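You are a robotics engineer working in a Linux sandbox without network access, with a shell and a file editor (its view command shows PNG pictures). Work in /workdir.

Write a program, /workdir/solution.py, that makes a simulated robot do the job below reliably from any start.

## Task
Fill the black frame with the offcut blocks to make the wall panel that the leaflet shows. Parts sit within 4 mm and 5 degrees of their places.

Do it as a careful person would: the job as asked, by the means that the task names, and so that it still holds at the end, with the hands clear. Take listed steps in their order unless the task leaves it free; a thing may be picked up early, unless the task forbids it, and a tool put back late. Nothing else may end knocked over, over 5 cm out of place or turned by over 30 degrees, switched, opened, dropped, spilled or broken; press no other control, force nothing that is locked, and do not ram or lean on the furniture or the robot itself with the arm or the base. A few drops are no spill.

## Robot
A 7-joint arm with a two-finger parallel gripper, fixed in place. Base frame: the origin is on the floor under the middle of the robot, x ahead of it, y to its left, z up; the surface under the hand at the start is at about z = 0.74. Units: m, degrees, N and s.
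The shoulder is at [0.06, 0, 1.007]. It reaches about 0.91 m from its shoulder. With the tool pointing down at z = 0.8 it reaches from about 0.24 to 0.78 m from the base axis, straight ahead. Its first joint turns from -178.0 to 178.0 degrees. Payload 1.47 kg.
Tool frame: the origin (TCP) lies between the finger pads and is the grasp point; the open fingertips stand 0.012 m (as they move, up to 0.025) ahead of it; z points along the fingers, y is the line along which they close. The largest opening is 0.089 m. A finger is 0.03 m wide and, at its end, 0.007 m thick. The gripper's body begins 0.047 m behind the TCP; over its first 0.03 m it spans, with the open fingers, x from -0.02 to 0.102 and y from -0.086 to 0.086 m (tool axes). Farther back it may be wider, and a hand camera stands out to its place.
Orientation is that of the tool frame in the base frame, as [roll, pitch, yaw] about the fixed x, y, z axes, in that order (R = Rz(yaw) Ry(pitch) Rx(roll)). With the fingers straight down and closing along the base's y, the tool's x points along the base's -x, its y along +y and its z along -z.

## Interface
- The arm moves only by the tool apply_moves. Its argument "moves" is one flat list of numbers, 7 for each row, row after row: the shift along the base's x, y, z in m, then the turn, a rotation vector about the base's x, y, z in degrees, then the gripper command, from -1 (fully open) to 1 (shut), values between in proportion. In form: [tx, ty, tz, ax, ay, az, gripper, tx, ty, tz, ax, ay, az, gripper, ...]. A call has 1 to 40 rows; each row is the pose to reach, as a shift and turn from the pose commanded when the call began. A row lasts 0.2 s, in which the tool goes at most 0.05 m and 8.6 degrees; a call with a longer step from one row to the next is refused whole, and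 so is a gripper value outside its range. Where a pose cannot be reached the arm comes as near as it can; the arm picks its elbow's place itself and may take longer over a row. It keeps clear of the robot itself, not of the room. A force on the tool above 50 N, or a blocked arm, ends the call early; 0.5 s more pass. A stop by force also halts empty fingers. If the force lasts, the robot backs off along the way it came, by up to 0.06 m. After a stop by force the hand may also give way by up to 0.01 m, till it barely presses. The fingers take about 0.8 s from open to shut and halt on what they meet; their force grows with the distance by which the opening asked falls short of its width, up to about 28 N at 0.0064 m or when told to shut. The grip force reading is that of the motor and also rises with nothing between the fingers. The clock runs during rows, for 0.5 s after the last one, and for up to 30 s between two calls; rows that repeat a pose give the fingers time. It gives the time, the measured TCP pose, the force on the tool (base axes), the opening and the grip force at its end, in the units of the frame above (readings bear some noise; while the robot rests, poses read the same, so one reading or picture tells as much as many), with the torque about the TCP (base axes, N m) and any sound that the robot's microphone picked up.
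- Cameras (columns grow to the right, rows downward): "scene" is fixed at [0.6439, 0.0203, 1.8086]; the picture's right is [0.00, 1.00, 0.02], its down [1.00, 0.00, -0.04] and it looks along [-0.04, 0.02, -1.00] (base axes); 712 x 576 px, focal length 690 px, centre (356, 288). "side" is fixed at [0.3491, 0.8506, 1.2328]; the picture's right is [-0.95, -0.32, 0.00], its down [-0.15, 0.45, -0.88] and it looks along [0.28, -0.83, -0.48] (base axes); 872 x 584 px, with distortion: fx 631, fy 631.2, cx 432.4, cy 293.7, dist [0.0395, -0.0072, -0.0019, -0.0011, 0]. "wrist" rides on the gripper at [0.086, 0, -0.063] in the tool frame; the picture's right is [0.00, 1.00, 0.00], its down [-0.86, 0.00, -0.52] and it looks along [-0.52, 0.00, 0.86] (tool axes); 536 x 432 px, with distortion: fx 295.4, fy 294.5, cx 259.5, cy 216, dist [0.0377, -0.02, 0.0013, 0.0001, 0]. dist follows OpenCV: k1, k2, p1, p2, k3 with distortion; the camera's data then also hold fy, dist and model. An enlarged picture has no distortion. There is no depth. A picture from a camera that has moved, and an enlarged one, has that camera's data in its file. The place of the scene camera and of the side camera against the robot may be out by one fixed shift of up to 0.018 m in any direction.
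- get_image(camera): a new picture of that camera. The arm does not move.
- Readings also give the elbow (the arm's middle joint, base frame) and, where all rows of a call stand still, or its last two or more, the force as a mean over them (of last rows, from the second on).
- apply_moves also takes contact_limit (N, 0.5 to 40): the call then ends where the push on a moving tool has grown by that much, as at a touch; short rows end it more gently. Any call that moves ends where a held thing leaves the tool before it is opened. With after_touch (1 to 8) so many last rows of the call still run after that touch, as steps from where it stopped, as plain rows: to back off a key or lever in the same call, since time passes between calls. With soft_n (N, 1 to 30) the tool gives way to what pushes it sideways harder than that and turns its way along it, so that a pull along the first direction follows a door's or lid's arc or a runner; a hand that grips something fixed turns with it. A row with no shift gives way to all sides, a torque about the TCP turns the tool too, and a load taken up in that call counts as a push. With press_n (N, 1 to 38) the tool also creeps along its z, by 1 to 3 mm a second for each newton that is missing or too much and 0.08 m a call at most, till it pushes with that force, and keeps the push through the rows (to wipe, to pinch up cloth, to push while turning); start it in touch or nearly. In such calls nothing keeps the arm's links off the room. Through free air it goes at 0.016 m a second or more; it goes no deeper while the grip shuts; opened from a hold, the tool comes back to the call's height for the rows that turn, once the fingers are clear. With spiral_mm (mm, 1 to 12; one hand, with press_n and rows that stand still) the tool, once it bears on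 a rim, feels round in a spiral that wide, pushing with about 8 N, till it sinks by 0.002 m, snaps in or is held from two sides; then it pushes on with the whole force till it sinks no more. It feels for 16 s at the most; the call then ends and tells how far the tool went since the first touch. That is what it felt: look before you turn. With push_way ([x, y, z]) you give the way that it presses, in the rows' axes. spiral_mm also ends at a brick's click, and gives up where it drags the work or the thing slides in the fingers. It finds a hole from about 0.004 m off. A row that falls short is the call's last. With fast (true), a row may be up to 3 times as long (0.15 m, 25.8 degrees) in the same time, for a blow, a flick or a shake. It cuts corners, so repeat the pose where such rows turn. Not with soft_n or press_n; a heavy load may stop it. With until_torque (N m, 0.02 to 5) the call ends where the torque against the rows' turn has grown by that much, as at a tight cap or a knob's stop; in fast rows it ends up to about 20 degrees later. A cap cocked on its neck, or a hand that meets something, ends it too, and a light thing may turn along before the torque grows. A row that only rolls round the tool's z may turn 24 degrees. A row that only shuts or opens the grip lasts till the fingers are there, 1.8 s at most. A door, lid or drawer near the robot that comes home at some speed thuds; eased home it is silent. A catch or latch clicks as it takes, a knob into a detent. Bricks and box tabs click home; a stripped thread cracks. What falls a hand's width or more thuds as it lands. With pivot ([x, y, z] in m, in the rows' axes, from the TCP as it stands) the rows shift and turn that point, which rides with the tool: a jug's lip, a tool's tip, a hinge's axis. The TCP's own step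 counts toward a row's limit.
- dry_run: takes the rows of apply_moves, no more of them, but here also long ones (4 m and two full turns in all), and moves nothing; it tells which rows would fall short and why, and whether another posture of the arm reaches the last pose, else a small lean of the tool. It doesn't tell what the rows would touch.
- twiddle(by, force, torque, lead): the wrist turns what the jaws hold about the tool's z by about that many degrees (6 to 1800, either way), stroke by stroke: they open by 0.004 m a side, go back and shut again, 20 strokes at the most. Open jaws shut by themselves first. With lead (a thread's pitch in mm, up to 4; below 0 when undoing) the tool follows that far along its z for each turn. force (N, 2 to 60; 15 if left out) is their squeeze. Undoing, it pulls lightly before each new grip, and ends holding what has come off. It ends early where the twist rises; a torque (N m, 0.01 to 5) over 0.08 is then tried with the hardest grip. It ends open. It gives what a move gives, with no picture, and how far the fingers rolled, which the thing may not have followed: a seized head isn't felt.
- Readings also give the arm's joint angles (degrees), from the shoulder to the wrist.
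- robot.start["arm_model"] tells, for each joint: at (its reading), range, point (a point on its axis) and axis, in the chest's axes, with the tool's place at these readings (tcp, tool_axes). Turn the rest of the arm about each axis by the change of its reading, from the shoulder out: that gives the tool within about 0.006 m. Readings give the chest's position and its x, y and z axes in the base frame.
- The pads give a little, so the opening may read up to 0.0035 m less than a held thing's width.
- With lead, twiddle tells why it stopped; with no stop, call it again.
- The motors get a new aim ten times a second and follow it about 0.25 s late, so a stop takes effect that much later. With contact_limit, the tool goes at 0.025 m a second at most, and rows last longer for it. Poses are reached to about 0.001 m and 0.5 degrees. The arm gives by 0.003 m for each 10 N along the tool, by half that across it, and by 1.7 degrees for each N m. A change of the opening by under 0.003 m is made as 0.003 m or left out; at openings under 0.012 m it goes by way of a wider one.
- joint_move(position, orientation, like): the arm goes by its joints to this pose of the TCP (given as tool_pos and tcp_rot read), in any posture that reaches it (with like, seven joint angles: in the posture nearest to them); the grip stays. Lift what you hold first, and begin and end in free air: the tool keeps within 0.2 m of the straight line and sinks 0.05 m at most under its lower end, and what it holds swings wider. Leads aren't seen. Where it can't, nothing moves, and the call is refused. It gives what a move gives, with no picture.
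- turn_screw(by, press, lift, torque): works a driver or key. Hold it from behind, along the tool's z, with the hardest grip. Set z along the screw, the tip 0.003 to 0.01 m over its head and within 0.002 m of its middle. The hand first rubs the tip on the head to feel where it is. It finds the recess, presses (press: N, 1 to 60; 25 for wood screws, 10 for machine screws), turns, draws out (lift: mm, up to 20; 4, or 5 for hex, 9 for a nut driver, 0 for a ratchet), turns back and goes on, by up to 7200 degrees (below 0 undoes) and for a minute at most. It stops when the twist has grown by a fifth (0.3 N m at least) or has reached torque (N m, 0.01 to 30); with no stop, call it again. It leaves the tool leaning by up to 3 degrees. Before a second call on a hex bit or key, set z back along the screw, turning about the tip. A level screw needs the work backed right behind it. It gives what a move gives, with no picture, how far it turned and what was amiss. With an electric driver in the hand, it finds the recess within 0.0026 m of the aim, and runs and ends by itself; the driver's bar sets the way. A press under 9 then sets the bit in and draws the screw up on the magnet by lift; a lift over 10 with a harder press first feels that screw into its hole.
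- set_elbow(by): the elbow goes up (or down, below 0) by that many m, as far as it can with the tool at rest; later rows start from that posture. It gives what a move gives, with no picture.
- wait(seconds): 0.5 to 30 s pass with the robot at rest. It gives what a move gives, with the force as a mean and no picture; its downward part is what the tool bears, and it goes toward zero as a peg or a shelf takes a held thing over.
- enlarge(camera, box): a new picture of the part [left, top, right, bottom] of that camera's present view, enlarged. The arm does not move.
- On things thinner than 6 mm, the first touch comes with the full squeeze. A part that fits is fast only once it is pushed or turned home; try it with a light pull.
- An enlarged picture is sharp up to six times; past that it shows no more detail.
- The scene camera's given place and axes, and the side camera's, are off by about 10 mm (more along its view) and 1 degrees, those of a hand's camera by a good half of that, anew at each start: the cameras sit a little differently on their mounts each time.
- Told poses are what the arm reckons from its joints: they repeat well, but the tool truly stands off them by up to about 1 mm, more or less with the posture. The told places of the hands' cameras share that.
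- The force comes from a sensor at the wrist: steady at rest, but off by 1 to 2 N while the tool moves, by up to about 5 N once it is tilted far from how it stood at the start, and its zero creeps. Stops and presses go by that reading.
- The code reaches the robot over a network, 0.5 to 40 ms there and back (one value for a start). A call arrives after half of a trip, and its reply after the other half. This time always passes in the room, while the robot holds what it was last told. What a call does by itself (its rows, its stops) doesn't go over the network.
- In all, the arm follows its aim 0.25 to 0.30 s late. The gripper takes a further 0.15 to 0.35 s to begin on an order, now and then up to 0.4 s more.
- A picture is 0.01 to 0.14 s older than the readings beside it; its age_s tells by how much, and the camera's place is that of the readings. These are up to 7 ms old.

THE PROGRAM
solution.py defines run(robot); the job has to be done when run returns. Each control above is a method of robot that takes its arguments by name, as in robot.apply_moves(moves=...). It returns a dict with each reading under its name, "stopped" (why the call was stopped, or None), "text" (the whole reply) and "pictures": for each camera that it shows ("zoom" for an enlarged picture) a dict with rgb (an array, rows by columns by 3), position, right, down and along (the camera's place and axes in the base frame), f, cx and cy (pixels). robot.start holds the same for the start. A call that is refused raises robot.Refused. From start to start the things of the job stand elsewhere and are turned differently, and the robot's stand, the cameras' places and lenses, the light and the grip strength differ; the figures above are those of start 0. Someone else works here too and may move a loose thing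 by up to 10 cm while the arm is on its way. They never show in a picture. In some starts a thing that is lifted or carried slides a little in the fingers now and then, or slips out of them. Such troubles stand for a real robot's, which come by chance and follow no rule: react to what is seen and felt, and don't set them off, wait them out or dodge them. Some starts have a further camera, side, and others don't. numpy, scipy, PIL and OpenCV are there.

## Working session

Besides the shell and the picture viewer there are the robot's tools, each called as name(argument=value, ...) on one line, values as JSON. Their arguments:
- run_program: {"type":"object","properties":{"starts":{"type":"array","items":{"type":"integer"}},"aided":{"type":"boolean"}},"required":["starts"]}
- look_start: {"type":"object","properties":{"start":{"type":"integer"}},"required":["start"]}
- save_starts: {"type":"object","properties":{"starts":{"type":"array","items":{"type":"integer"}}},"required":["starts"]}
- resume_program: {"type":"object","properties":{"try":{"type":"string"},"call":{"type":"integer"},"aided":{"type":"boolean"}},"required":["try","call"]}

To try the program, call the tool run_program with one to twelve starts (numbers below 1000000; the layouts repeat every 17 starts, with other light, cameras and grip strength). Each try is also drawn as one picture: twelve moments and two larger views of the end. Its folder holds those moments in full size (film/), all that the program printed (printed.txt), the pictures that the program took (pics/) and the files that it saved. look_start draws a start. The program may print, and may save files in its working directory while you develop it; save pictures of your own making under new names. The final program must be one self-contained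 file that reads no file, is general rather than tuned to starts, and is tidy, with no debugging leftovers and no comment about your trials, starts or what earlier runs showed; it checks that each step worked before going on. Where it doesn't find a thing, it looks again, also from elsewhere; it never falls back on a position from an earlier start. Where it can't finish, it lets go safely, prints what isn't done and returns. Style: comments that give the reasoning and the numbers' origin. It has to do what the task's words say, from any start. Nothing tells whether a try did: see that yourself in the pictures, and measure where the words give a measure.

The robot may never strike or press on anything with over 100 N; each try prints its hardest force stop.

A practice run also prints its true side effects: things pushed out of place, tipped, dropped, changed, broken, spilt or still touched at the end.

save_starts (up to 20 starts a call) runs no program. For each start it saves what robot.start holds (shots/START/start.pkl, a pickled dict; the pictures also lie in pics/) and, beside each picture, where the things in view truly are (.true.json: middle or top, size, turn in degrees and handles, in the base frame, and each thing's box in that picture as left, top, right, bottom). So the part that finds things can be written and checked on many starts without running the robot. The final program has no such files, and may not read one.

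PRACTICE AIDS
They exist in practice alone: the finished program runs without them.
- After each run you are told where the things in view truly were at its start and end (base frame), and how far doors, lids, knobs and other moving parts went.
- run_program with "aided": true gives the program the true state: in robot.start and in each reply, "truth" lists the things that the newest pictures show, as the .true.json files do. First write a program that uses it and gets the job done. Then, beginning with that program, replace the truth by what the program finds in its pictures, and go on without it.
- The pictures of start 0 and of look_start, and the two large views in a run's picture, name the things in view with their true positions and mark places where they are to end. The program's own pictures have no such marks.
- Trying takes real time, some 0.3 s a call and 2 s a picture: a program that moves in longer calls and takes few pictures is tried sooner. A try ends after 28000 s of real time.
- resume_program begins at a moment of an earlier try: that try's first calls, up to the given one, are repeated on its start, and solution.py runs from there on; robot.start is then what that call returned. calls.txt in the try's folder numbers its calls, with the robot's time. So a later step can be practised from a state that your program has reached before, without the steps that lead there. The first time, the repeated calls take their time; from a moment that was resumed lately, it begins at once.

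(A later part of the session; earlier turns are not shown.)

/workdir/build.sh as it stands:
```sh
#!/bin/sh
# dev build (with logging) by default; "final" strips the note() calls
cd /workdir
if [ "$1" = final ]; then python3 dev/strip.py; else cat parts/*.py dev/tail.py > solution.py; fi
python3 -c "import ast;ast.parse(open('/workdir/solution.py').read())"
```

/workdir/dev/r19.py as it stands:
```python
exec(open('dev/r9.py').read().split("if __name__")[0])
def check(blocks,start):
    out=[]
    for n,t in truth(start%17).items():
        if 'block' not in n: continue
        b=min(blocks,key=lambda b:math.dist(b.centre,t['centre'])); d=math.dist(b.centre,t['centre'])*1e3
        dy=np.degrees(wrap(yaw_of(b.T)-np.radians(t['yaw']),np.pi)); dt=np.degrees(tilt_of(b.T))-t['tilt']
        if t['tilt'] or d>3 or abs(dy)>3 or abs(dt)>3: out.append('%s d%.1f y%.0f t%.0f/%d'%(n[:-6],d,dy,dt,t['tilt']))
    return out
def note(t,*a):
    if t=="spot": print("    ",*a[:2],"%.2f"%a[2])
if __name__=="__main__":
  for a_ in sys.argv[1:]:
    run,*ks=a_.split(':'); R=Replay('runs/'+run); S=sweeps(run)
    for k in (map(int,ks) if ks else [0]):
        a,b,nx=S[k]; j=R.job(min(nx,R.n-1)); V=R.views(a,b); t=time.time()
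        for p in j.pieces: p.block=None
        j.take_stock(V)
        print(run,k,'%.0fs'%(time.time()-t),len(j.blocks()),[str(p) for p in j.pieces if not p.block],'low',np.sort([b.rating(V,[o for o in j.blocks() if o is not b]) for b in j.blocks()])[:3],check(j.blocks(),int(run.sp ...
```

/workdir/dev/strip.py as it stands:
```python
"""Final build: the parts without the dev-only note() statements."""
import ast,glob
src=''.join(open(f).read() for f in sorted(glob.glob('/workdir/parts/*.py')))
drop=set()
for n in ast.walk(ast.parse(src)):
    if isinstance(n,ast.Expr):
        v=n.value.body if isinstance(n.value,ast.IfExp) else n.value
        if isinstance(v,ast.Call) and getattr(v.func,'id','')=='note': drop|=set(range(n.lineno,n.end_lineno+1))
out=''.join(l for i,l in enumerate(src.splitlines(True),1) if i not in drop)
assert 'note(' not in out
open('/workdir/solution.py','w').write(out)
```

```bash
cd /workdir && cat parts/50_grasp*; sed -n 1,330p parts/60_job*
```

```text
# ------------------------------------------------------------------ grasps

PLAY = 0.007      # of each open finger; the gaps between the laid-out blocks are some 30 mm
DEEP = 0.020      # how far down a block's sides the pads reach where there is room
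HOVER = 0.055     # the hand looks at a block from this far back before it goes down

# Height of the fingertips over a block's underside.  Once the block sits in its channel, they must
# clear the rim, and for a thick block the thin rows beside it.
THIN_HOLD, THICK_HOLD = DEPTH + 0.0015, THIN + 0.0035


class Grasp:
    """A way to hold a block.  Only a plain one, square across its middle, suits the frame."""

    def __init__(self, block, quarter, pitch=0.0, roll=0.0, along=0.0, play=PLAY, depth=DEEP):
        self.width = block.size[1 - quarter % 2]
        self.opening = self.width + 2 * play
        self.plain = not (quarter % 2 or pitch or roll or along or depth < DEEP)
        overhangs = abs(along) > block.size[quarter % 2] / 2 - FINGER / 2
        self.cost = (0.3 * (quarter % 2) + abs(pitch) + 4 * abs(roll) + 12 * abs(along) + 80 * (PLAY - play)
                     + 100 * (DEEP - depth) + 1.5 * overhangs)
        if self.plain:
            height = THIN_HOLD if block.thin else THICK_HOLD
        else:   # the depth is that of the lowest corner of a leaning finger
            height = max(block.size[2] - depth, 0.004) + FINGER / 2 * abs(np.sin(pitch))
        tips = level_pose((0, 0, height - block.size[2] / 2), quarter * np.pi / 2) @ tool_down((along, 0, 0), 0)
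        tips = tips @ pose(rotation=turn((0, pitch, 0)) @ turn((roll, 0, 0)))
        self.on_block = backed_off(tips, tip_length(self.width))


def grasps(block):
    """Ways to hold a block.  Leaning the hand adds reach, or gets it past things.

    A block that has fallen into the frame may offer only the strip above the rim, or 12 mm of one end.
    """
    leans = [(pitch, roll, DEEP) for pitch in range(-50, 51, 10) for roll in (0, -7, 7, -14, 14)]
    leans += itertools.product((0, -10, 10), (0, -7, 7), (0.008, 0.006))
    quarters, found = range(4), []
    if isinstance(block, OnSide):   # by its broad faces and high up, to leave room for tipping it over
        quarters, leans = (0, 2), [(pitch, roll, min(depth, 0.011)) for pitch, roll, depth in leans]
    for quarter in quarters:
        if block.size[1 - quarter % 2] + 2 * PLAY < WIDEST:
            half = block.size[quarter % 2] / 2
            alongs = [half + 0.003] + ([half - 0.02, half / 2 - 0.01] if half > 0.03 else [])
            ways = itertools.product([0, *alongs, *np.negative(alongs)], (PLAY, 0.004), leans)
            found += [Grasp(block, quarter, *np.radians((pitch, roll)), along, play, depth)
                      for along, play, (pitch, roll, depth) in ways]
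    return found


def is_clear(boxes, things, margin):
    return all(box.gap(thing) > margin for box in boxes for thing in near(box, things, margin))


# ------------------------------------------------------------------ the job

PATIENCE = 7   # rounds in a row that may pass without a further block laid


class Trouble(Exception):
    """Something is not as it was last seen, or a step did not work."""


class Job:
    def __init__(self, robot):
        self.arm = Arm(robot)
        self.camera = Camera(robot, self.arm)
        self.scene = self.drawing = None
        self.pieces, self.strays = [], []   # strays are blocks that the leaflet has no place for
        self.held = self.grasp = None       # the block in the hand, in the tool's axes, and its grasp
        self.off_centre = []                # how far to one side the held blocks have looked
        self.views = []                     # of the last survey
        self.tint = np.zeros(3)             # colours of the blocks less those of the leaflet
        self.calibrated = self.all_matched = False

    def blocks(self, but=None):
        return [piece.block for piece in self.pieces if piece.block and piece is not but] + self.strays

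    # ---- moving

    def hand(self, T, opening):
        return [box.carried_by(T) for box in finger_boxes(opening) + HAND_BODY + ([self.held] if self.held else [])]

    def can_pass(self, T):
        """Whether the arm reaches a pose in free air, with the hand clear of the leaflet."""
        boards = [self.scene.board] if self.scene else []
        return is_clear(self.hand(T, max(self.arm.opening, self.arm.width)), boards, 0.008) and self.arm.reaches(T)

    def can_work(self, T, opening, others, margin=0.0008):
        """Whether the hand fits at a pose down among the things; the margin is that of the fingers."""
        scene = self.scene
        things = [scene.table, scene.mat, scene.frame, scene.board] + others
        fingers, body = ([box.carried_by(T) for box in part] for part in (finger_boxes(opening), HAND_BODY))
        return is_clear(fingers, things, margin) and is_clear(body, things, 0.005) and self.arm.reaches(T)

    def raised(self, T):
        """The pose, lifted where need be till the hand and its load pass 15 mm over everything.

        No higher than that, so that a block that slips out does not fall far.
        """
        safe = max([TABLE + MAT + THICK] + [top_of(block) for block in self.blocks()]) + 0.015
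        boxes = self.hand(T, min(self.arm.opening, self.arm.width))
        return shifted(T, UP * max(0.0, safe - min(box.corners()[:, 2].min() for box in boxes)))

    def travel(self, goal, via=()):
        """Lift the hand clear and take it to a pose over the things, round the leaflet if need be."""
        start, goal = self.raised(self.arm.aim), self.raised(goal)
        middle = (start[:3, 3] + goal[:3, 3]) / 2
        twists = [twist_and_lean(T)[0] for T in (start, goal)]
        routes = [[*map(self.raised, via), goal], [goal]]
        for radius, twist in itertools.product((0.55, 0.45, 0.35), (np.mean(twists), *twists)):
            place = np.r_[unit(middle[:2]) * radius, middle[2]]
            routes.append([tool_down(place, azimuth(place) + twist), goal])
        for route in routes:
            path = [self.raised(T) for A, B in zip([start] + route, route) for T in path_between(A, B, 0.03)]
            if all(self.can_pass(T) for T in path[1::2]):
                break
        else:
            raise Trouble("there is no free way for the hand")
        if not self.arm.follow(path_between(self.arm.aim, start, 0.015) + path + [goal]):
            raise Trouble(f"the arm stopped on its way ({self.arm.stopped})")

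    def within_reach(self, T):
        """A pose for looking, drawn in toward the middle of the arm's reach till it can be taken."""
        for _ in range(30):
            if self.can_pass(T):
                break
            T = shifted(T, 0.02 * unit(np.array([0.45, 0, T[2, 3]]) - T[:3, 3]))
        return T

    def look_from(self, T):
        self.travel(self.within_reach(T))
        return self.camera.take(self.held)

    def straighten_up(self):
        """Bring the elbow back up where it has wandered; that swings the hand, so do it high up."""
        if abs(self.arm.joints[2]) > np.radians(35):
            place = np.r_[unit(self.arm.T[:2, 3]) * 0.45, 1.05]
            twist = np.clip(twist_and_lean(self.arm.aim)[0], -2.6, 2.6)   # 150 degrees, within the last joint's range
            T = tool_down(place, azimuth(place) + twist)
            self.travel(T)
            self.arm.unwind(T)

    # ---- looking

    def look_round(self):
        """Find the frame, the mat and the leaflet, and read the leaflet."""
        self.arm.unwind(tool_down((0.45, 0, 1.1), np.pi / 2))
        views = []
        for x, z in ((0.55, 1.17), (0.45, 1.2), (0.65, 1.12)):
            views += [self.look_from(tool_down((x, side * y, z), side * np.pi / 2))
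                      for side, y in ((1, -0.1), (1, 0.2), (-1, 0.1), (-1, -0.2))]
            frame = search_frame(views, (0.2, -0.6), (1.0, 0.6))
            if frame:
                break
        else:
            raise Trouble("the frame is not to be seen")
        mat = find_mat(views, frame)
        self.read_leaflet(mat)
        self.scene = Scene(mat, frame, self.board())

    def board(self):
        """The leaflet's board; it is known against the camera, so its place gains by the calibration."""
        view, T = self.drawing
        return BOARD.carried_by(view.camera @ T)

    def read_leaflet(self, mat):
        """The leaflet stands behind the mat.  Look at it from either side, and farther round if need be."""
        for shift, side in itertools.product((0, 0.2, -0.2, 0.4, -0.4), (-1, 1)):
            target = mat.centre + (0.27, shift, 0.12)
            self.straighten_up()
            view = self.look_from(self.camera.aimed(target + (-0.36, side * 0.22, 0.36), target))
            T = find_drawing(view)
            if T is not None:
                outline = view.project(to_world(T, CORNERS * (0.25, 0.16, 0) + (0.02, 0, 0)))
                close = self.camera.take(None, outline.min(axis=0), outline.max(axis=0))
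                T, _ = fit_drawing(close, T)
                self.pieces, self.drawing = read_drawing(close, T), (close, np.linalg.inv(close.camera) @ T)
                if self.pieces:
                    return
        raise Trouble("the leaflet cannot be read")

    def along_mat(self, x, y, z, heading):
        """A tool pose over the mat: y runs along its length, and the heading counts from its depth."""
        mat = self.scene.mat
        T = level_pose(mat.centre, wrap(yaw_of(mat.T), np.pi / 2))
        return T @ tool_down((x, y, z), heading)

    def sweep(self, variant):
        """Views of the whole mat, out and back with the camera turned, so that it sees all from two sides."""
        self.straighten_up()
        self.arm.set_opening(WIDEST)
        half, views = self.scene.mat.size.max() / 2, []
        shift, height = ((0.0, 0.28), (0.05, 0.22), (-0.05, 0.25))[variant % 3]
        for side, x in ((-1, 0.07), (1, -0.04)):
            for y in np.linspace(half - 0.03, 0.10 - half, 7):
                views.append(self.look_from(self.along_mat(x + shift, side * y, height, side * np.pi / 2)))
        return views

    def calibrate(self, views, least):
        """Find how the camera truly sits, from the frame and the plainest blocks seen from many places.

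        With the right answer some 0.7 of the frame's outline is in its place, and the brass counts 0.6 or more.
        """
        scene = self.scene
        views = views + [self.look_from(self.along_mat(x, y, 0.12, np.radians(heading))) for x, y, heading in
                         ((-0.02, -0.17, 90), (0.03, -0.2, 0), (0.03, 0.2, 0), (-0.02, 0.17, -90))]
        # As yet, views from opposite sides may put the frame some 30 mm apart.
        (frame,), _ = fit(views, [scene.frame], [Frame.LYING], (0.03, 0.025, 0.018, 0.012, 0.008) + COARSE, calibrate=True)
        blocks = []
        for xy, yaw, top, length in top_faces(views[:-4], scene.area, TABLE + MAT + np.array([THIN, THICK]), 0.7):
            block = lying(xy, yaw, TABLE + MAT, length, top - TABLE - MAT)
            if block.gap(scene.mat) < 0.001 and is_clear([block], blocks + [frame, scene.board], 0):
                blocks.append(block)
        things, _ = fit(views, [frame] + blocks, [Frame.SHADED] + [Block.FLAT] * len(blocks), COARSE, calibrate=True)
        frame, side = things[0], hanger_side(views, things[0])
        note("calibrated", side, agreement(frame.outline(views, 0.002, []), 0.001))
        if abs(side) < 0.25 or agreement(frame.outline(views, 0.002, []), 0.001) < least:
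            self.camera.mount.correct(-self.camera.mount.error)
            self.pieces = []   # the next survey begins afresh
            raise Trouble("the views do not agree on the frame and its hanger")
        scene.frame = frame if side > 0 else Frame(nudged(frame.T, (0, 0, 0, 0, 0, np.pi)), frame.size)
        scene.mat, scene.board, self.calibrated = find_mat(views[:-4], frame), self.board(), True

    def move_frame(self, frame):
        """Take a new place of the frame, and of the blocks that lie in it."""
        change = frame.T @ np.linalg.inv(self.scene.frame.T)
        for piece in self.pieces:
            if self.is_done(piece):
                piece.block = piece.block.carried_by(change)
        self.scene.frame = frame

    def refind_frame(self, views):
        old, loose = self.scene.frame, [p.block for p in self.pieces if p.block and not self.is_done(p)]
        frame = search_frame(views, old.centre - 0.33, old.centre + 0.33, loose + [self.scene.board])
        if frame is None:
            raise Trouble("the frame is not to be seen")
        yaw = yaw_of(old.T) + wrap(yaw_of(frame.T) - yaw_of(old.T), np.pi)
        self.move_frame(Frame(level_pose(frame.centre, yaw), old.size))
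        self.move_frame(fit(views, [self.scene.frame], [Frame.LYING], COARSE[2:], self.blocks())[0][0])

    def seated(self, piece, x, y, thickness):
        """The piece's block on the frame's floor, at a place in the frame's axes."""
        T = self.scene.frame.T
        return lying(to_world(T, (x, y, 0))[:2], yaw_of(T), top_of(self.scene.floor), piece.length, thickness, Seated)

    def looks_bare(self, piece, block, views):
        """Whether a place has the colour of the frame's floor rather than that of the piece's block."""
        steepest = sorted(showing(views, block), key=lambda view: -unit(view.eye - block.centre)[2])[:3]
        colour = self.scene.colour(steepest, block, self.blocks())
        # Grey wood in the shade of thick rows comes near the floor's colour, hence the factor.
        return np.linalg.norm(colour - self.tint - piece.colour) > 1.4 * np.linalg.norm(colour - BARE)

    def confirm(self, piece, views):
        """The piece's block where it was last seen, or else in its place in the frame; or None."""
        guesses = [(self.seated(piece, piece.x, piece.y, piece.size[2]), 0.52)]
        if piece.block:
            guesses.insert(0, (piece.block, 0.4 if self.is_done(piece) else 0.45))
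        for guess, least in guesses:
            others = self.blocks(but=piece)
            block, rating = guess.refit(views, others, COARSE[2:])
            note("known", str(piece), least, rating, self.looks_bare(piece, block, views), block, guess) if (rating < 0.55) == (guess is piece.block) else None
            # An empty gap has edges all round as well, which rate up to 0.55.
            empty = isinstance(block, Seated) and rating < 0.65 and self.looks_bare(piece, block, views)
            if rating > least and not empty and is_clear([block], others, -0.006):
                return block
        return None

    def take_stock(self, views):
        """Check the known blocks against the views, and search for the rest."""
        self.strays = []
        for piece in self.pieces:
            piece.block = self.confirm(piece, views)
        # A laid block that no longer shows may be hidden under a dropped one.
        unseen = [piece for piece in self.pieces if piece.was_laid and piece.block is None]
        for piece in unseen:
            piece.block = self.seated(piece, piece.x, piece.y, piece.size[2])
        blocks = self.with_missing(views)
        gone = [piece for piece in unseen if not any(lies_on(block, piece.block) for block in blocks)]
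        for piece in gone:
            piece.block = None
        self.share_out(self.with_missing(views) if gone else blocks, views)

    def with_missing(self, views):
        """The known blocks, and those that a search finds of the sizes still missing."""
        blocks = self.blocks()
        blocks += self.scene.search(views, blocks, [piece.size for piece in self.pieces if piece.block is None])
        if not blocks:
            raise Trouble("no block is to be seen")
        return blocks

    def share_out(self, blocks, views):
        """Give each piece the block of its size whose colour suits it best."""
        colours = np.array([self.scene.colour(views, block, blocks) for block in blocks])
        printed = np.array([piece.colour for piece in self.pieces])
        if not self.all_matched:
            self.tint = np.nanmean(colours, axis=0) - printed.mean(axis=0)
        apart = np.nan_to_num(np.linalg.norm(colours - self.tint - printed[:, None], axis=2), nan=1.0)
        if self.all_matched:   # the light differs from place to place, so a known block keeps its piece
            own = np.array([[block is piece.block for block in blocks] for piece in self.pieces])
            covered = [any(lies_on(other, block) for other in blocks) for block in blocks]
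            apart = np.where(own.any(axis=0) & covered, ~own, apart / (1 + own))
        misfit = np.array([[math.dist(block.proper().size, piece.size) > 0.005 for block in blocks] for piece in self.pieces])
        cost = np.minimum(apart + misfit, 0.4)   # a block's own colour lies within about 0.2 of the print
        pairs = {i: j for i, j in zip(*optimize.linear_sum_assignment(cost ** 2)) if cost[i, j] < 0.4}
        note("colours", np.array([apart[i, j] for i, j in pairs.items()]))
        for i, piece in enumerate(self.pieces):
            piece.block = blocks[pairs[i]] if i in pairs else None
            if self.is_done(piece):
                piece.block = Seated(piece.block.T, piece.block.size)
        self.strays = [block for j, block in enumerate(blocks) if j not in pairs.values() and block.rating(views, []) > 0.6]
        if len(pairs) == len(self.pieces) and not self.all_matched:
            self.tint, self.all_matched = np.mean([colours[j] - printed[i] for i, j in pairs.items()], axis=0), True

    def survey(self, variant):
        """See afresh where everything lies."""
        if not self.pieces:
            self.look_round()
        self.views = self.sweep(variant)
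        self.refind_frame(self.views)
        if not self.calibrated:
            self.calibrate(self.views, 0.6 - 0.05 * min(variant, 3))   # in poor light, less may have to do
        self.take_stock(self.views)
        note("stock", self)

    def is_done(self, piece):
        """Whether its block lies on the floor of its channel, near its place.

        Along the row 5 mm will do: the blocks that follow push it home, and a full row leaves
        each only 1 mm either way.
        """
        block, scene = piece.block, self.scene
        return (block is not None and block.proper().flat and scene.in_channel(block) and abs(block.gap(scene.floor)) < 0.001
                and math.dist(to_local(scene.frame.T, block.centre)[:2], (piece.x, piece.y)) < 0.0052)

    # ---- picking up

    def is_free(self, block, grasp, others):
        """Whether the hand can get at a block in this way, lift it, and set it down flat elsewhere."""
        T = block.T @ grasp.on_block
        level = Box(nudged(block.T, (0, 0, -block.size[2], 0, 0, 0)), (0.5, 0.5, block.size[2]))
        return (self.can_work(T, grasp.opening, others + [level]) and self.can_work(T, grasp.width, others + [level])
                and self.can_work(backed_off(T, HOVER / 2), grasp.opening, others)
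                and self.can_pass(self.raised(backed_off(T, HOVER))) and self.can_pass(shifted(T, UP * 0.06)))

    def choose_grasp(self, block, others, heading=0.0, plain=False):
        """The plainest grasp that is free, or None; of the two ways round, the one that turns the hand less."""
        def turning(grasp):
            return grasp.cost + 0.01 * abs(twist_and_lean(block.T @ grasp.on_block)[0] - heading)

        ways = sorted([Grasp(block, 0), Grasp(block, 2)] if plain else grasps(block), key=turning)
        return next((grasp for grasp in ways if self.is_free(block, grasp, others)), None)

    def approach(self, piece, heading):
        """Bring the open hand over the piece's block and measure it from there; gives the grasp."""
        others = self.blocks(but=piece)
        for _ in range(3):
            grasp = self.choose_grasp(piece.block, others, heading)
            if grasp is None:
                break
            self.arm.opening = grasp.opening
            self.travel(backed_off(piece.block.T @ grasp.on_block, HOVER))
            view = self.camera.take()
            # One view tells little of how a block leans, so those of the survey help with that.
            block, _ = piece.block.refit([view] if piece.block.flat else [view] + self.views, others)
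            note("look", block.rating([view], others), block, piece.block)
            if block.rating([view], others) < 0.5:
                piece.block = None
                raise Trouble(f"{piece} is no longer where it was")
            piece.block = block
            if self.is_free(block, grasp, others):
                return grasp
        raise Trouble(f"there is no way to take hold of {piece}")

    def pick(self, piece, heading):
        """Take the piece's block from where it lies."""
        arm, grasp = self.arm, self.approach(piece, heading)
        block, piece.block = piece.block, None   # should this fail, it is searched for afresh
        T = block.T @ grasp.on_block
        arm.move(backed_off(T, (arm.T[2, 3] - T[2, 3]) / -T[2, 2]))
        if not arm.feel(T):
            raise Trouble(f"the fingers met something on the way down to {piece}")
```

```bash
cd /workdir && sed -n 331,700p parts/60_job*
```

```text
        arm.set_opening(grasp.width - 0.012)   # well short of its width, for the full force
        if not -0.0036 < arm.width - grasp.width < 0.002:   # the pads give by 3.5 mm at the most
            raise Trouble(f"the fingers did not close on {piece}")
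        self.held, self.grasp = between_pads(block.proper().carried_by(np.linalg.inv(arm.T))), grasp
        note("held", arm.width, grasp.cost, self.held)

    def holding(self):
        """Whether the block is still there; empty fingers close 12 mm further."""
        return self.held is not None and self.arm.width > self.grasp.width - 0.006

    # ---- setting down

    def see_held(self, view):
        """Measure how the block sits in the fingers; False where the view does not show that."""
        if not self.holding():
            raise Trouble("a block slipped from the fingers")
        # It can slide along the pads, most likely downward, and swing a little between them.
        across = np.abs(self.held.T[1, :3])
        spread = np.r_[0.005 - 0.0035 * across, FIXED + 0.03 * across, FIXED]
        view.held, block, rating = [], self.held.carried_by(view.tool), 0.0
        # The farther guesses are for a block that was moved just before the fingers closed on it.
        ways = [(0.8, -UP * slide) for slide in (0, 0.004, 0.008)]
        ways += [(0.55, block.T[:3, across[:2].argmin()] * side * k * 0.007) for k in range(1, 9) for side in (-1, 1)]
        tips = to_world(view.tool, (0, 0, tip_length(self.arm.width)))
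        for enough, guess in [(enough, block.carried_by(pose(way))) for enough, way in ways]:
            if rating < enough and guess.distance(tips) < FINGER / 2 - 0.003:
                (guess,), _ = fit([view], [guess], [spread], COARSE)
                block, rating = max((block, rating), (guess, guess.rating([view], [])), key=lambda pair: pair[1])
        view.held = [block]
        note("in hand", rating, block.carried_by(np.linalg.inv(view.tool)).centre[1] * 1000, block.carried_by(np.linalg.inv(view.tool)), self.held)
        if rating < 0.45:
            return False
        # The pads centre every block alike, so the median of all its sideways places is the best.
        self.held = block.carried_by(np.linalg.inv(view.tool))
        self.off_centre.append(self.held.centre[1])
        self.held.T[1, 3] = np.median(self.off_centre)
        return True

    def tool_for(self, T):
        """The tool pose that puts the held block at T, with the camera toward T's x if it holds it plainly."""
        flip = level_pose((0, 0, 0), 0 if self.held.T[0, 0] > 0 else np.pi)
        return T @ flip @ np.linalg.inv(self.held.T)

    def letting_go(self, block):
        """The tool pose from which the held block is let go, to lie where the given one does.

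        One that is held by its broad faces is set on an edge, 6 degrees past its balance, and sinks flat from there.
        """
        T = self.tool_for(block.T)
        if abs(self.held.T[1, 2]) < 0.7:
            return T
        side = np.sign(to_local(block.T, T[:3, 3])[1])
        edge = nudged(block.T, (0, -side * WIDTH / 2, -block.size[2] / 2, 0, 0, 0))
        angle = np.arctan2(WIDTH / 2 - BEVEL, block.size[2] / 2) - np.radians(6)
        return nudged(edge, (0, 0, 0, side * angle, 0, 0)) @ np.linalg.inv(edge) @ T

    def height_over(self, level):
        return self.held.carried_by(self.arm.T).corners()[:, 2].min() - level

    def release(self):
        """Let go and lift the fingers clear; gives the block as it was left."""
        block = self.held.carried_by(self.arm.T)
        self.arm.set_opening(self.grasp.width + 0.010)
        self.held = None
        self.arm.move(self.raised(backed_off(self.arm.aim, HOVER)), 0.015)
        return block

    def free_place(self, taken):
        """The held block at the nearest place on the mat where it can be set down, and then taken plainly."""
        scene, others, here = self.scene, self.blocks() + taken, self.arm.T
        spots = Ground(*scene.area, 0.015).points(TABLE + MAT + 0.01).reshape(-1, 3)
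        room = np.min([thing.distance(spots) for thing in others + [scene.frame]], axis=0)
        spots = spots[(room > WIDTH / 2 + 0.012) & (scene.mat.distance(spots - UP * 0.01) < 0.001)]
        along = yaw_of(scene.mat.T) + np.arange(8) * np.pi / 4
        for spot, yaw in sorted(itertools.product(spots, along), key=lambda way: math.dist(way[0], here[:3, 3])
                                + 0.03 * abs(wrap(way[1] - yaw_of(here)))):
            block = lying(spot[:2], yaw, TABLE + MAT, *self.held.size[::2])
            on_mat = np.all(np.abs(to_local(scene.mat.T, block.corners())[:, :2]) < scene.mat.size[:2] / 2 - 0.005)
            if on_mat and is_clear([block], others + [scene.frame], 0.012):
                T = self.letting_go(block)
                if (self.can_work(T, self.grasp.opening, others) and self.can_pass(self.raised(backed_off(T, HOVER)))
                        and self.can_pass(self.raised(T)) and self.choose_grasp(block, others, plain=True)):
                    return block
        raise Trouble("there is no free place on the mat")

    def set_aside(self, *taken):
        """Lay the held block flat on a free part of the mat, outside the given boxes; gives the block."""
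        self.travel(self.arm.aim)
        self.see_held(self.camera.take(self.held))
        taken = list(taken)
        for _ in range(5):
            place = self.free_place(taken)
            self.travel(self.letting_go(place))
            seen = self.see_held(self.camera.take(self.held))
            self.travel(self.letting_go(place))
            self.arm.feel(shifted(self.letting_go(place), -UP * 0.006), slow=0.016)
            note("aside", self.height_over(TABLE + MAT) * 1000, np.degrees(tilt_of(self.arm.T)), place)
            if self.height_over(TABLE + MAT) < (0.004 if seen else 0.008):
                self.release()
                return place
            taken.append(Box(place.T, place.size + (0.03, 0.03, 0)))   # something has been put there
        raise Trouble("there is no free place on the mat")

    def row_start(self, row):
        """The end (-1 or 1 along the frame's x) from which a row is filled.

        The camera must be on that side, to see the joint, and the last joint allows only some headings.
        """
        frame = self.scene.frame.T
        places = [frame @ pose((x, row_middle(row), 0.03)) for x in (-0.12, 0.12)]

        def strain(end):
            heading = yaw_of(frame) + (np.pi if end < 0 else 0)
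            return max(abs(twist_and_lean(tool_down(T[:3, 3], heading))[0]) for T in places)

        begun = [np.sign(piece.x) for piece in self.pieces if piece.row == row and self.is_done(piece)
                 and abs(piece.x) + piece.length / 2 > ROW_UNITS * UNIT / 2 - 0.001]
        return begun[0] if len(begun) == 1 else min((-1, 1), key=strain)

    def beside(self, piece, side):
        """The piece next to this one toward an end of the row, or None at the rim."""
        joint = piece.x + side * piece.length / 2
        return next((other for other in self.pieces if other.row == piece.row
                     and abs(other.x - side * other.length / 2 - joint) < 0.001), None)

    def limit(self, piece, side):
        """How far toward an end of the row the piece's middle can go (along the frame's x), or None."""
        other = self.beside(piece, side)
        if other is None:
            return side * (INSIDE[0] - piece.length) / 2
        if self.is_done(other):
            return to_local(self.scene.frame.T, other.block.centre)[0] - side * (other.length + piece.length) / 2
        return None

    def seat(self, piece, end):
        """Where the block comes down, and how far it is pushed toward the row's start before it goes in.

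        A row has 2 mm to spare.  Each block comes down clear of the last and pushes the row up
        against the rim, so that all the spare room is left for the row's last block.
        """
        back, front = self.limit(piece, end), self.limit(piece, -end)
        if back is None:
            x, push = piece.x, 0.0
        elif self.beside(piece, -end) and front is not None:   # a gap between two blocks
            x, push = (back + front) / 2, 0.0
        elif self.beside(piece, end) is None:
            x, push = back - end * 0.002, 0.0
        else:
            x, push = back - end * 0.0025, 0.0035 + max(0.0, end * (piece.x - back) + 0.001)
        T = self.seated(piece, x, piece.y, self.held.size[2]).T
        return nudged(T, (0, 0, 0, 0, 0, np.pi if end < 0 else 0)), push

    def see_frame(self, view):
        """Measure the frame in a close view; gives whether the view also tells its place along the rows."""
        (frame,), doubt = fit([view], [self.scene.frame], [Frame.NUDGED], COARSE[1:], self.blocks())
        share = agreement(frame.edges([view], 0.0015, self.blocks()), 0.0008)
        note("frame", share, doubt[0][[0, 1, 5]] * 1000, frame, self.scene.frame)
        if share < 0.4:
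            raise Trouble("the frame is no longer where it was")
        self.move_frame(Frame(shifted(frame.T, UP * (self.scene.frame.centre - frame.centre)), frame.size))
        return doubt[0, 0] < 0.0008

    def see_place(self, view, piece, end):
        """Measure the piece's channel, and the block or the rim that it is to lie against."""
        rim_shows, other = self.see_frame(view), self.beside(piece, end)
        if other and self.is_done(other):
            block, rating = other.block.refit([view], self.blocks(but=other), COARSE[2:])
            note("neighbour", rating, block, other.block)
            other.block = block
            if rating < 0.4 or not self.is_done(other):
                raise Trouble(f"{other} is no longer in its place")
        elif not rim_shows:
            raise Trouble("the frame is no longer where it was")

    def way_in(self, piece, seat):
        """From beyond the frame's ends, the held block comes in along its own row.

        One that slipped into another channel, beside a laid row, would be hard to get out again.
        """
        frame, half = self.scene.frame.T, FRAME_SIZE[0] / 2
        x = to_local(frame, self.held.carried_by(self.arm.T).centre)[0]
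        return [self.tool_for(shifted(seat, frame[:3, 0] * (np.sign(x) * half - piece.x)))] if abs(x) > half else []

    def line_up(self, piece, end):
        """Bring the held block over its place by sight; False where it sits too badly in the fingers."""
        for _ in range(3):
            seat = self.seat(piece, end)[0]
            self.travel(self.tool_for(seat), self.way_in(piece, seat))
            view = self.camera.take(self.held)
            if not self.see_held(view) or abs(self.held.centre[0]) > 0.012:
                return False
            self.see_place(view, piece, end)
            T = self.tool_for(self.seat(piece, end)[0])
            if not self.can_work(T, WIDTH + 0.010, self.blocks(), margin=-0.002):
                return False
            miss = np.linalg.inv(T) @ self.arm.T
            if np.linalg.norm(miss[:2, 3]) < 0.005 and np.linalg.norm(turn_of(miss[:3, :3])) < np.radians(3):
                break
        return True

    def lower_in(self, piece, end, aside):
        """Lower the held block into its channel; False where it comes to rest on something else."""
        arm, (seat, push) = self.arm, self.seat(piece, end)
        T, way = self.tool_for(nudged(seat, (0, aside, 0, 0, 0, 0))), seat[:3, 0]
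        arm.move(shifted(T, UP * (arm.aim[2, 3] - T[2, 3])))
        if not arm.feel(shifted(T, UP * (DEPTH + 0.003)), slow=0.008):
            note("blocked", self.height_over(top_of(self.scene.floor)) * 1000, arm.force)
            return False
        if push:   # the arm is soft sideways, some 1.5 N a millimetre, so a little too far does no harm
            arm.move(shifted(T, UP * (DEPTH + 0.003) + way * push), 0.0016)
            note("pushed", push * 1000, arm.force, to_local(seat, self.held.carried_by(arm.T).centre) * 1000)
        # With 8 N the block's bevel slides off a rib that it meets.
        arm.feel(shifted(T, way * max(0.0, push - 0.0007) - UP * 0.0025), limit=8.0, slow=0.02)
        note("down", self.height_over(top_of(self.scene.floor)) * 1000, arm.force, to_local(seat, self.held.carried_by(arm.T).centre) * 1000)
        return self.holding() and self.height_over(top_of(self.scene.floor)) < 0.0025

    def place(self, piece, end):
        """Set the held block into its place; False where it sits too badly in the fingers for that."""
        for aside in (0, 0.0012, -0.0012, 0.0024, -0.0024):   # the channel leaves 1 mm to either side
            if not self.line_up(piece, end):
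                return False
            if self.lower_in(piece, end, aside):
                block = self.release()
                x = to_local(self.scene.frame.T, block.centre)[0]
                self.check_placed(piece, self.seated(piece, x, piece.y, block.size[2]))
                return True
            note("again")
        raise Trouble(f"{piece} does not go into its place")

    def check_placed(self, piece, block):
        view, piece.block = self.camera.take(), block
        self.see_frame(view)
        piece.block, rating = piece.block.refit([view], self.blocks(but=piece), COARSE[2:])
        note("placed", rating, (to_local(self.scene.frame.T, piece.block.centre)[:2] - (piece.x, piece.y)) * 1000,
             np.degrees(wrap(yaw_of(piece.block.T) - yaw_of(self.scene.frame.T), np.pi)))
        if rating < 0.4 or not self.is_done(piece):
            raise Trouble(f"{piece} did not stay in its place")
        piece.was_laid = True

    # ---- the whole

    def left(self):
        return [piece for piece in self.pieces if not self.is_done(piece)]

    def in_the_way(self):
        """The piece whose block lies highest on the frame or on another block, or None."""
        things = self.blocks() + [self.scene.frame]
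        on_top = [piece for piece in self.left() if piece.block and any(lies_on(piece.block, thing) for thing in things)]
        return max(on_top, key=lambda piece: top_of(piece.block), default=None)

    def next_piece(self):
        """Thin rows first, as the leaflet says, each from its start; gives the piece and that end."""
        row = min(self.left(), key=lambda piece: (not piece.thin, piece.row)).row
        end = self.row_start(row)
        return max((piece for piece in self.left() if piece.row == row), key=lambda piece: piece.x * end), end

    def make_room(self, piece):
        """While other blocks leave no way to take hold of a piece's block, set the nearest that can go aside."""
        def can_go(other):
            return self.choose_grasp(other.block, self.blocks(but=other)) is not None

        block = piece.block
        while not can_go(piece) and self.choose_grasp(block, self.strays):
            close = [other for other in self.pieces if other is not piece and other.block and other.block.gap(block) < 0.04]
            other = next(filter(can_go, sorted(close, key=lambda other: other.block.gap(block))), None)
            if other is None:
                return
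            note("room", str(other))
            self.pick(other, 0.0)
            other.block = self.set_aside(Box(block.T, block.size + (0.2, 0.2, 0)))

    def lay_next(self):
        """Move one block: into its place if it is due and can be held plainly, else aside."""
        due, end = self.next_piece()
        piece = self.in_the_way() or due
        if piece.block is None:
            raise Trouble(f"{piece} is not to be seen")
        note("lay", str(piece), end)
        self.straighten_up()
        self.make_room(piece)
        frame = self.scene.frame
        self.pick(piece, wrap(yaw_of(frame.T) + (np.pi if end < 0 else 0) - azimuth(frame.centre)))
        if not (piece is due and self.grasp.plain and self.place(piece, end)):
            piece.block = self.set_aside()

    def free_hand(self):
        """After a setback: lay down what is held, and lift the open hand well clear."""
        arm = self.arm
        arm.set_opening(arm.opening)   # time for the fingers to close, if the block has gone
        if self.holding():
            try:
                self.set_aside()
            except Trouble:
                if self.holding():   # wherever it is, lower it till it rests on something
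                    arm.feel(shifted(arm.aim, -UP * self.height_over(TABLE)))
        self.held = None
        arm.set_opening(max(arm.opening, arm.width + 0.012, WIDTH + 0.010))
        arm.move(shifted(backed_off(arm.aim, 0.03), UP * max(0.0, TABLE + 0.11 - arm.aim[2, 3])), 0.015)

    def build(self):
        """Survey, lay the thin rows, survey, lay the thick rows, survey; a setback costs a further round."""
        most, idle = 0, 0
        for variant in itertools.count():
            try:
                self.survey(variant)
                if not self.left():
                    return
                thin = self.next_piece()[0].thin
                for _ in range(2 * len(self.pieces)):
                    if any(piece.thin == thin for piece in self.left()):
                        self.lay_next()
            except (Trouble, self.arm.robot.Refused) as trouble:
                print(f"Setback: {trouble}.")
                self.free_hand()
            laid = len(self.pieces) - len(self.left())
            most, idle = max(most, laid), 0 if laid > most else idle + 1
            if idle >= PATIENCE:
                return


def run(robot):
    job = Job(robot)
    job.build()
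    if not job.pieces:
        print("Not done: the frame or the leaflet was not found, so no block has been laid.")
    for piece in job.left():
        print(f"Not done: {piece}.")
```

```bash
cd /workdir && ./build.sh && cat dev/r38.py && cat dev/tail.py && time python3 dev/r38.py 022_start108:254:276:290 2>&1 | grep -v '^    spot' | cut -c1-220 | tail -60
```

```text
# take_stock with the state as it was at a survey:  RUN:lastview
exec(open('dev/r9.py').read().split("if __name__")[0])
np.set_printoptions(precision=3)
VERB=False
def note(t,*a):
    if t=="spot" and (a[2]>.4 or VERB): print("    spot",*a[:2],"%.2f"%a[2])
    if t=="known" and (a[2]<.5 or a[3]) and a[1]<.5: print("    known",a[0],"%.2f"%a[2],a[3])
def tint_of(R,run):
    a,b,nx=sweeps(run)[0]; j=R.job(nx); V=R.views(a,b)
    P=[p for p in j.pieces if p.block]
    return np.mean([j.scene.colour(V,p.block,j.blocks())-p.colour for p in P],axis=0)
def state(R,run,k):
    tint=tint_of(R,run); j=R.job(k); V=R.views(k-13,k+1); j.tint=tint; j.all_matched=True
    j.refind_frame(V)
    for p in j.pieces:
        p.was_laid=j.is_done(p)
        if j.is_done(p): p.block=Seated(p.block.T,p.block.size)
    return j,V
if __name__=='__main__':
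  for a_ in sys.argv[1:]:
    run,*ks=a_.split(':'); R=Replay('runs/'+run)
    for k in map(int,ks):
        j,V=state(R,run,k); t=time.time()
        before=[p.block for p in j.pieces]
        j.take_stock(V)
        print(run,k,'%.0fs'%(time.time()-t),len(j.blocks()),'missing',[str(p) for p in j.pieces if not p.block],flush=True)
        for p,b in zip(j.pieces,before):
            if p.block and (b is None or math.dist(b.centre,p.block.centre)>.004): print('   new',p,type(p.block).__name__,p.block.centre,'tilt %.0f yaw %.0f r %.2f'%(np.degrees(tilt_of(p.block.T)),np.degrees(yaw_of(p.block.T)),p.block.rating(V,j.blocks(but=p))))


# ---- dev only
import pickle, time, traceback
np.set_printoptions(precision=2, suppress=True, linewidth=170)
_S = {"views": [], "t0": time.time(), "calls": 0, "job": None, "sim": 0}
def _fmt(x):
    if isinstance(x, (float, np.floating)): return "%.3f" % x if abs(x) < 0.1 else "%.2f" % x
    return str(x)
def note(tag, *a):
    a = list(a)
    if len(a) >= 2 and isinstance(a[-1], Box) and isinstance(a[-2], Box):
        D = np.linalg.inv(a[-1].T) @ a[-2].T
        a[-2:] = ["d", D[:3, 3] * 1000, np.degrees(turn_of(D[:3, :3])), "t%.1f" % (a[-2].size[2] * 1000)]
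    elif a and isinstance(a[-1], Box):
        a[-1:] = [a[-1].centre * 1000]
    if tag == "stock":
        j = a[0]
        a = ["mount", j.camera.mount.error * 1000, "frame", j.scene.frame.centre * 1000, np.degrees(yaw_of(j.scene.frame.T)), j.scene.frame.size * 1000,
             "missing", [str(p) for p in j.pieces if not p.block], "strays", [(b.centre * 1000).round().tolist() + [b.size[0]] for b in j.strays],
             "leaning", [(round(p.length * 1000), round(np.degrees(tilt_of(p.block.T)))) for p in j.pieces if p.block and not p.block.flat],
             "".join("n" if p.thin else "K" for p in j.pieces)]
    _S["log"].write("%5.0f %5.0f v%-3d %s %s\n" % (time.time() - _S["t0"], _S["sim"], len(_S["views"]) - 1, tag, " ".join(_fmt(x) for x in a))); _S["log"].flush()
_take, _read, _init, _run, _tinit = Camera.take, Arm.read, Job.__init__, run, Trouble.__init__
def _take2(self, *a, **k):
    v = _take(self, *a, **k); j = _S["job"]
    state = None if j.scene is None else dict(frame=(j.scene.frame.T, j.scene.frame.size), mat=(j.scene.mat.T, j.scene.mat.size), board=j.scene.board.T,
        blocks=[p.block and (p.block.T.copy(), p.block.size) for p in j.pieces], held=j.held and (j.held.T.copy(), j.held.size))
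    _S["views"].append(dict(png=cv2.imencode(".png", v.rgb)[1], told=v.told, f=v.f, middle=v.middle, tool=v.tool, width=self.arm.width, mount=self.mount.error.copy(), state=state))
    return v
def _read2(self, reply):
    _read(self, reply); self.force = np.array(reply["force"]); _S["sim"] = reply["time"]
    if self.stopped and "as much as was asked" not in str(self.stopped): note("STOP", self.stopped, np.degrees(self.joints).round())
def _init2(self, robot): _S["job"] = self; _init(self, robot)
def _tinit2(self, *a): _tinit(self, *a); note("TROUBLE", *a)
Camera.take, Arm.read, Job.__init__, Trouble.__init__ = _take2, _read2, _init2, _tinit2
_follow = Arm.follow
def _follow2(self, poses, **options):
    j, rng = _S["job"], _S.get("rng")
    if rng is None or j.held is None or options or len(poses) < 9 or len(poses) > 40 or self.width < 0.03 or _S["drops"] >= 7 or rng.random() > 0.3:
        return _follow(self, poses, **options)
    k = int(rng.integers(3, len(poses) - 1)); part = poses[:k + 3]; _S["drops"] += 1
    rows = [np.r_[T[:3, 3] - self.aim[:3, 3], np.degrees(turn_of(T[:3, :3] @ self.aim[:3, :3].T)), 1 - 2 * (self.opening + 0.02 * (i >= k - 2)) / WIDEST] for i, T in enumerate(part)]
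    self.read(self.robot.apply_moves(moves=np.concatenate(rows).tolist())); self.aim = self.T.copy()
    _follow(self, [self.aim] * 3); self.stopped = "TEST DROP"
    return False
Arm.follow = _follow2
def run(robot):
    _S.update(views=[], t0=time.time(), log=open("log.txt", "w"), drops=0)
    _S["rng"] = np.random.default_rng(int(robot.start["pictures"]["wrist"]["rgb"].sum())) if "truth" in robot.start else None
    try:
        _run(robot)
    except Exception:
        note("CRASH", traceback.format_exc()); print(traceback.format_exc()[-600:])
    j = _S["job"]
    note("end", sum(j.is_done(p) for p in j.pieces))
    pickle.dump(dict(views=_S["views"], mount=j.camera.mount.error, pieces=[(p.row, p.first, round(p.length / UNIT), p.thin, p.colour) for p in j.pieces]), open("views.pkl", "wb"))
022_start108 254 112s 19 missing []
   new the thick 48 mm block of row 4, 240 mm from the left OnSide [ 0.487 -0.186  0.77 ] tilt 0 yaw 134 r 0.63
022_start108 276 15s 19 missing []
   new the thick 48 mm block of row 4, 240 mm from the left OnSide [0.462 0.104 0.77 ] tilt 0 yaw 180 r 0.73
022_start108 290 103s 19 missing []
   new the thick 48 mm block of row 4, 240 mm from the left OnSide [0.463 0.104 0.77 ] tilt 0 yaw -1 r 0.60
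real	3m55.974s
user	3m55.831s
sys	0m5.660s
```

```bash
cd /workdir; grep -n -E "TROUBLE|stock|STOP" runs/022_start108/log.txt | cut -c1-170 | tail -24; head -5 runs/022_start108/calls.txt; awk '{print}' runs/022_start108/calls.txt | grep -n -E " 13[89][0-9]\.| 14[0-2][0-9]\." | head -40 | cut -c1-150
```

```text
233: 1187   751 v146 stock mount [-3.   -0.08  0.62 -3.02 -4.5   1.47] frame [566.65 -27.74 760.  ] -168.93 [312.94 220.94  16.  ] missing [] strays [] leaning [] nnnnKKK
237: 1204   776 v147 TROUBLE the arm stopped on its way (TEST DROP)
245: 1242   816 v161 stock mount [-3.   -0.08  0.62 -3.02 -4.5   1.47] frame [566.72 -27.64 760.  ] -168.94 [312.94 220.94  16.  ] missing [] strays [] leaning [] nnnnKKK
249: 1259   840 v162 TROUBLE the arm stopped on its way (TEST DROP)
257: 1298   880 v176 stock mount [-3.   -0.08  0.62 -3.02 -4.5   1.47] frame [566.71 -27.88 760.  ] -168.91 [312.94 220.94  16.  ] missing [] strays [] leaning [] nnnnKKK
291: 1411   999 v199 stock mount [-3.   -0.08  0.62 -3.02 -4.5   1.47] frame [566.75 -27.6  760.  ] -168.91 [312.94 220.94  16.  ] missing [] strays [] leaning [] nnnnKKK
329: 1523  1114 v212 TROUBLE the arm stopped on its way (TEST DROP)
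337: 1559  1153 v226 stock mount [-3.   -0.08  0.62 -3.02 -4.5   1.47] frame [566.78 -27.48 760.  ] -168.95 [312.94 220.94  16.  ] missing [] strays [] leaning [] nnnnKKK
385: 1686  1274 v240 STOP stopped in row 8: the held thing left the tool; the commanded pose is now the measured one [-12.   2. -12. 136.   0.  43.  39.]
386: 1686  1274 v240 TROUBLE the arm stopped on its way (stopped in row 8: the held thing left the tool; the commanded pose is now the measured one)
434: 1780  1312 v254 stock mount [-3.   -0.08  0.62 -3.02 -4.5   1.47] frame [567.16 -27.65 760.  ] -168.94 [312.94 220.94  16.  ] missing [] strays [] leaning [] nnnnKKK
463: 1834  1374 v260 TROUBLE the thick 48 mm block of row 4, 240 mm from the left does not go into its place
514: 1932  1425 v276 stock mount [-3.   -0.08  0.62 -3.02 -4.5   1.47] frame [567.26 -27.47 760.  ] -168.92 [312.94 220.94  16.  ] missing ['the thick 48 mm block of row 
515: 1932  1425 v276 TROUBLE the thick 48 mm block of row 4, 240 mm from the left is not to be seen
563: 2039  1495 v290 stock mount [-3.   -0.08  0.62 -3.02 -4.5   1.47] frame [567.33 -27.5  760.  ] -168.96 [312.94 220.94  16.  ] missing ['the thick 48 mm block of row 
564: 2039  1495 v290 TROUBLE the thick 48 mm block of row 4, 240 mm from the left is not to be seen
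612: 2141  1565 v304 stock mount [-3.   -0.08  0.62 -3.02 -4.5   1.47] frame [567.06 -27.7  760.  ] -169.03 [312.94 220.94  16.  ] missing [] strays [] leaning [] nnnnKKK
615: 2162  1603 v305 TROUBLE the thick 48 mm block of row 4, 240 mm from the left is no longer where it was
663: 2258  1646 v319 stock mount [-3.   -0.08  0.62 -3.02 -4.5   1.47] frame [567.1  -27.61 760.  ] -168.92 [312.94 220.94  16.  ] missing ['the thick 48 mm block of row 
664: 2258  1646 v319 TROUBLE the thick 48 mm block of row 4, 240 mm from the left is not to be seen
712: 2368  1715 v333 stock mount [-3.   -0.08  0.62 -3.02 -4.5   1.47] frame [567.22 -27.41 760.  ] -168.94 [312.94 220.94  16.  ] missing ['the thick 48 mm block of row 
713: 2368  1715 v333 TROUBLE the thick 48 mm block of row 4, 240 mm from the left is not to be seen
761: 2477  1785 v347 stock mount [-3.   -0.08  0.62 -3.02 -4.5   1.47] frame [567.09 -27.79 760.  ] -168.99 [312.94 220.94  16.  ] missing [] strays [] leaning [] nnnnKKK
790: 2534  1851 v353 TROUBLE the thick 48 mm block of row 4, 240 mm from the left does not go into its place
1 2.0 s joint_move
2 4.1 s apply_moves
3 4.1 s enlarge
4 7.3 s apply_moves
5 7.3 s enlarge
801:801 1383.8 s apply_moves
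802:802 1385.3 s apply_moves
803:803 1386.8 s apply_moves
804:804 1388.5 s apply_moves
805:805 1389.9 s apply_moves
806:806 1391.6 s apply_moves
807:807 1396.0 s apply_moves
808:808 1396.0 s enlarge
809:809 1397.5 s apply_moves
810:810 1397.5 s enlarge
811:811 1399.5 s apply_moves
812:812 1399.5 s enlarge
813:813 1401.5 s apply_moves
814:814 1401.6 s enlarge
815:815 1403.5 s apply_moves
816:816 1403.5 s enlarge
817:817 1405.5 s apply_moves
818:818 1405.5 s enlarge
819:819 1407.2 s apply_moves
820:820 1407.2 s enlarge
821:821 1413.2 s apply_moves
822:822 1413.2 s enlarge
823:823 1415.2 s apply_moves
824:824 1415.2 s enlarge
825:825 1417.1 s apply_moves
826:826 1417.1 s enlarge
827:827 1419.1 s apply_moves
828:828 1419.1 s enlarge
829:829 1421.0 s apply_moves
830:830 1421.0 s enlarge
831:831 1423.0 s apply_moves
832:832 1423.0 s enlarge
833:833 1424.9 s apply_moves
834:834 1424.9 s enlarge
```

```bash
cd /workdir && (time python3 dev/r19.py 019_start34 018_start29 012_start21 2>&1 | grep -v '^    ' | cut -c1-200) > /tmp/a.txt 2>&1 & cd /workdir; (time python3 dev/r19.py 017_start44 012_start20 020_start51 2>&1 | grep -v '^    ' | cut -c1-200) > /tmp/b.txt 2>&1; wait; cat /tmp/a.txt /tmp/b.txt
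```

```text
Still running in the background as job /tmp/bash_jobs.1000/79140310eb84 (pid 9133).
```

```bash
cat /tmp/a.txt /tmp/b.txt; cd /workdir; cat dev/r19.py; ls -la runs/022_start108/ | head; sed -n 795,806p runs/022_start108/calls.txt
```

```text
019_start34 0 370s 19 [] low [0.57 0.72 0.74] ['short thick cherry d0.9 y-0 t-2/17']
018_start29 0 250s 19 [] low [0.55 0.62 0.71] []
012_start21 0 333s 19 [] low [0.52 0.66 0.67] ['short thick maple d1.4 y-0 t0/22']

real	15m55.091s
user	14m45.826s
sys	1m12.764s
017_start44 0 34s 19 [] low [0.7 0.7 0.7] ['longest thin grey d2.0 y0 t1/20', 'short thick grey d1.4 y1 t-1/21']
012_start20 0 19s 19 [] low [0.71 0.73 0.73] ['longest thin grey d1.2 y-0 t2/28']
020_start51 0 121s 19 [] low [0.61 0.7  0.72] ['short thick cherry d3.0 y-0 t-0/17']

real	2m56.026s
user	2m50.215s
sys	0m2.263s
exec(open('dev/r9.py').read().split("if __name__")[0])
def check(blocks,start):
    out=[]
    for n,t in truth(start%17).items():
        if 'block' not in n: continue
        b=min(blocks,key=lambda b:math.dist(b.centre,t['centre'])); d=math.dist(b.centre,t['centre'])*1e3
        dy=np.degrees(wrap(yaw_of(b.T)-np.radians(t['yaw']),np.pi)); dt=np.degrees(tilt_of(b.T))-t['tilt']
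        if t['tilt'] or d>3 or abs(dy)>3 or abs(dt)>3: out.append('%s d%.1f y%.0f t%.0f/%d'%(n[:-6],d,dy,dt,t['tilt']))
    return out
def note(t,*a):
    if t=="spot": print("    ",*a[:2],"%.2f"%a[2])
if __name__=="__main__":
  for a_ in sys.argv[1:]:
    run,*ks=a_.split(':'); R=Replay('runs/'+run); S=sweeps(run)
    for k in (map(int,ks) if ks else [0]):
        a,b,nx=S[k]; j=R.job(min(nx,R.n-1)); V=R.views(a,b); t=time.time()
        for p in j.pieces: p.block=None
        j.take_stock(V)
        print(run,k,'%.0fs'%(time.time()-t),len(j.blocks()),[str(p) for p in j.pieces if not p.block],'low',np.sort([b.rating(V,[o for o in j.blocks() if o is not b]) for b in j.blocks()])[:3],check(j.blocks(),int(run.split('start')[1])),flush=True)
total 97456
drwxr-xr-x  4 agent agent     4096 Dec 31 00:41 .
drwxr-xr-x 59 agent agent     4096 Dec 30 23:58 ..
-rw-r--r--  1 agent agent    23820 Jan  1  1970 calls.txt
drwxr-xr-x  2 agent agent     4096 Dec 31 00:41 film
-rw-r--r--  1 agent agent  1260952 Jan  1  1970 film.png
-rw-r--r--  1 agent agent    49088 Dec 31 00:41 log.txt
drwxr-xr-x  2 agent agent    24576 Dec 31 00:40 pics
-rw-r--r--  1 agent agent     1304 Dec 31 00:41 printed.txt
-rw-r--r--  1 agent agent    96828 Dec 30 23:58 solution.py
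795 1375.6 s apply_moves
796 1376.9 s apply_moves
797 1376.9 s enlarge
798 1378.7 s apply_moves
799 1378.7 s enlarge
800 1379.9 s apply_moves
801 1383.8 s apply_moves
802 1385.3 s apply_moves
803 1386.8 s apply_moves
804 1388.5 s apply_moves
805 1389.9 s apply_moves
806 1391.6 s apply_moves
```

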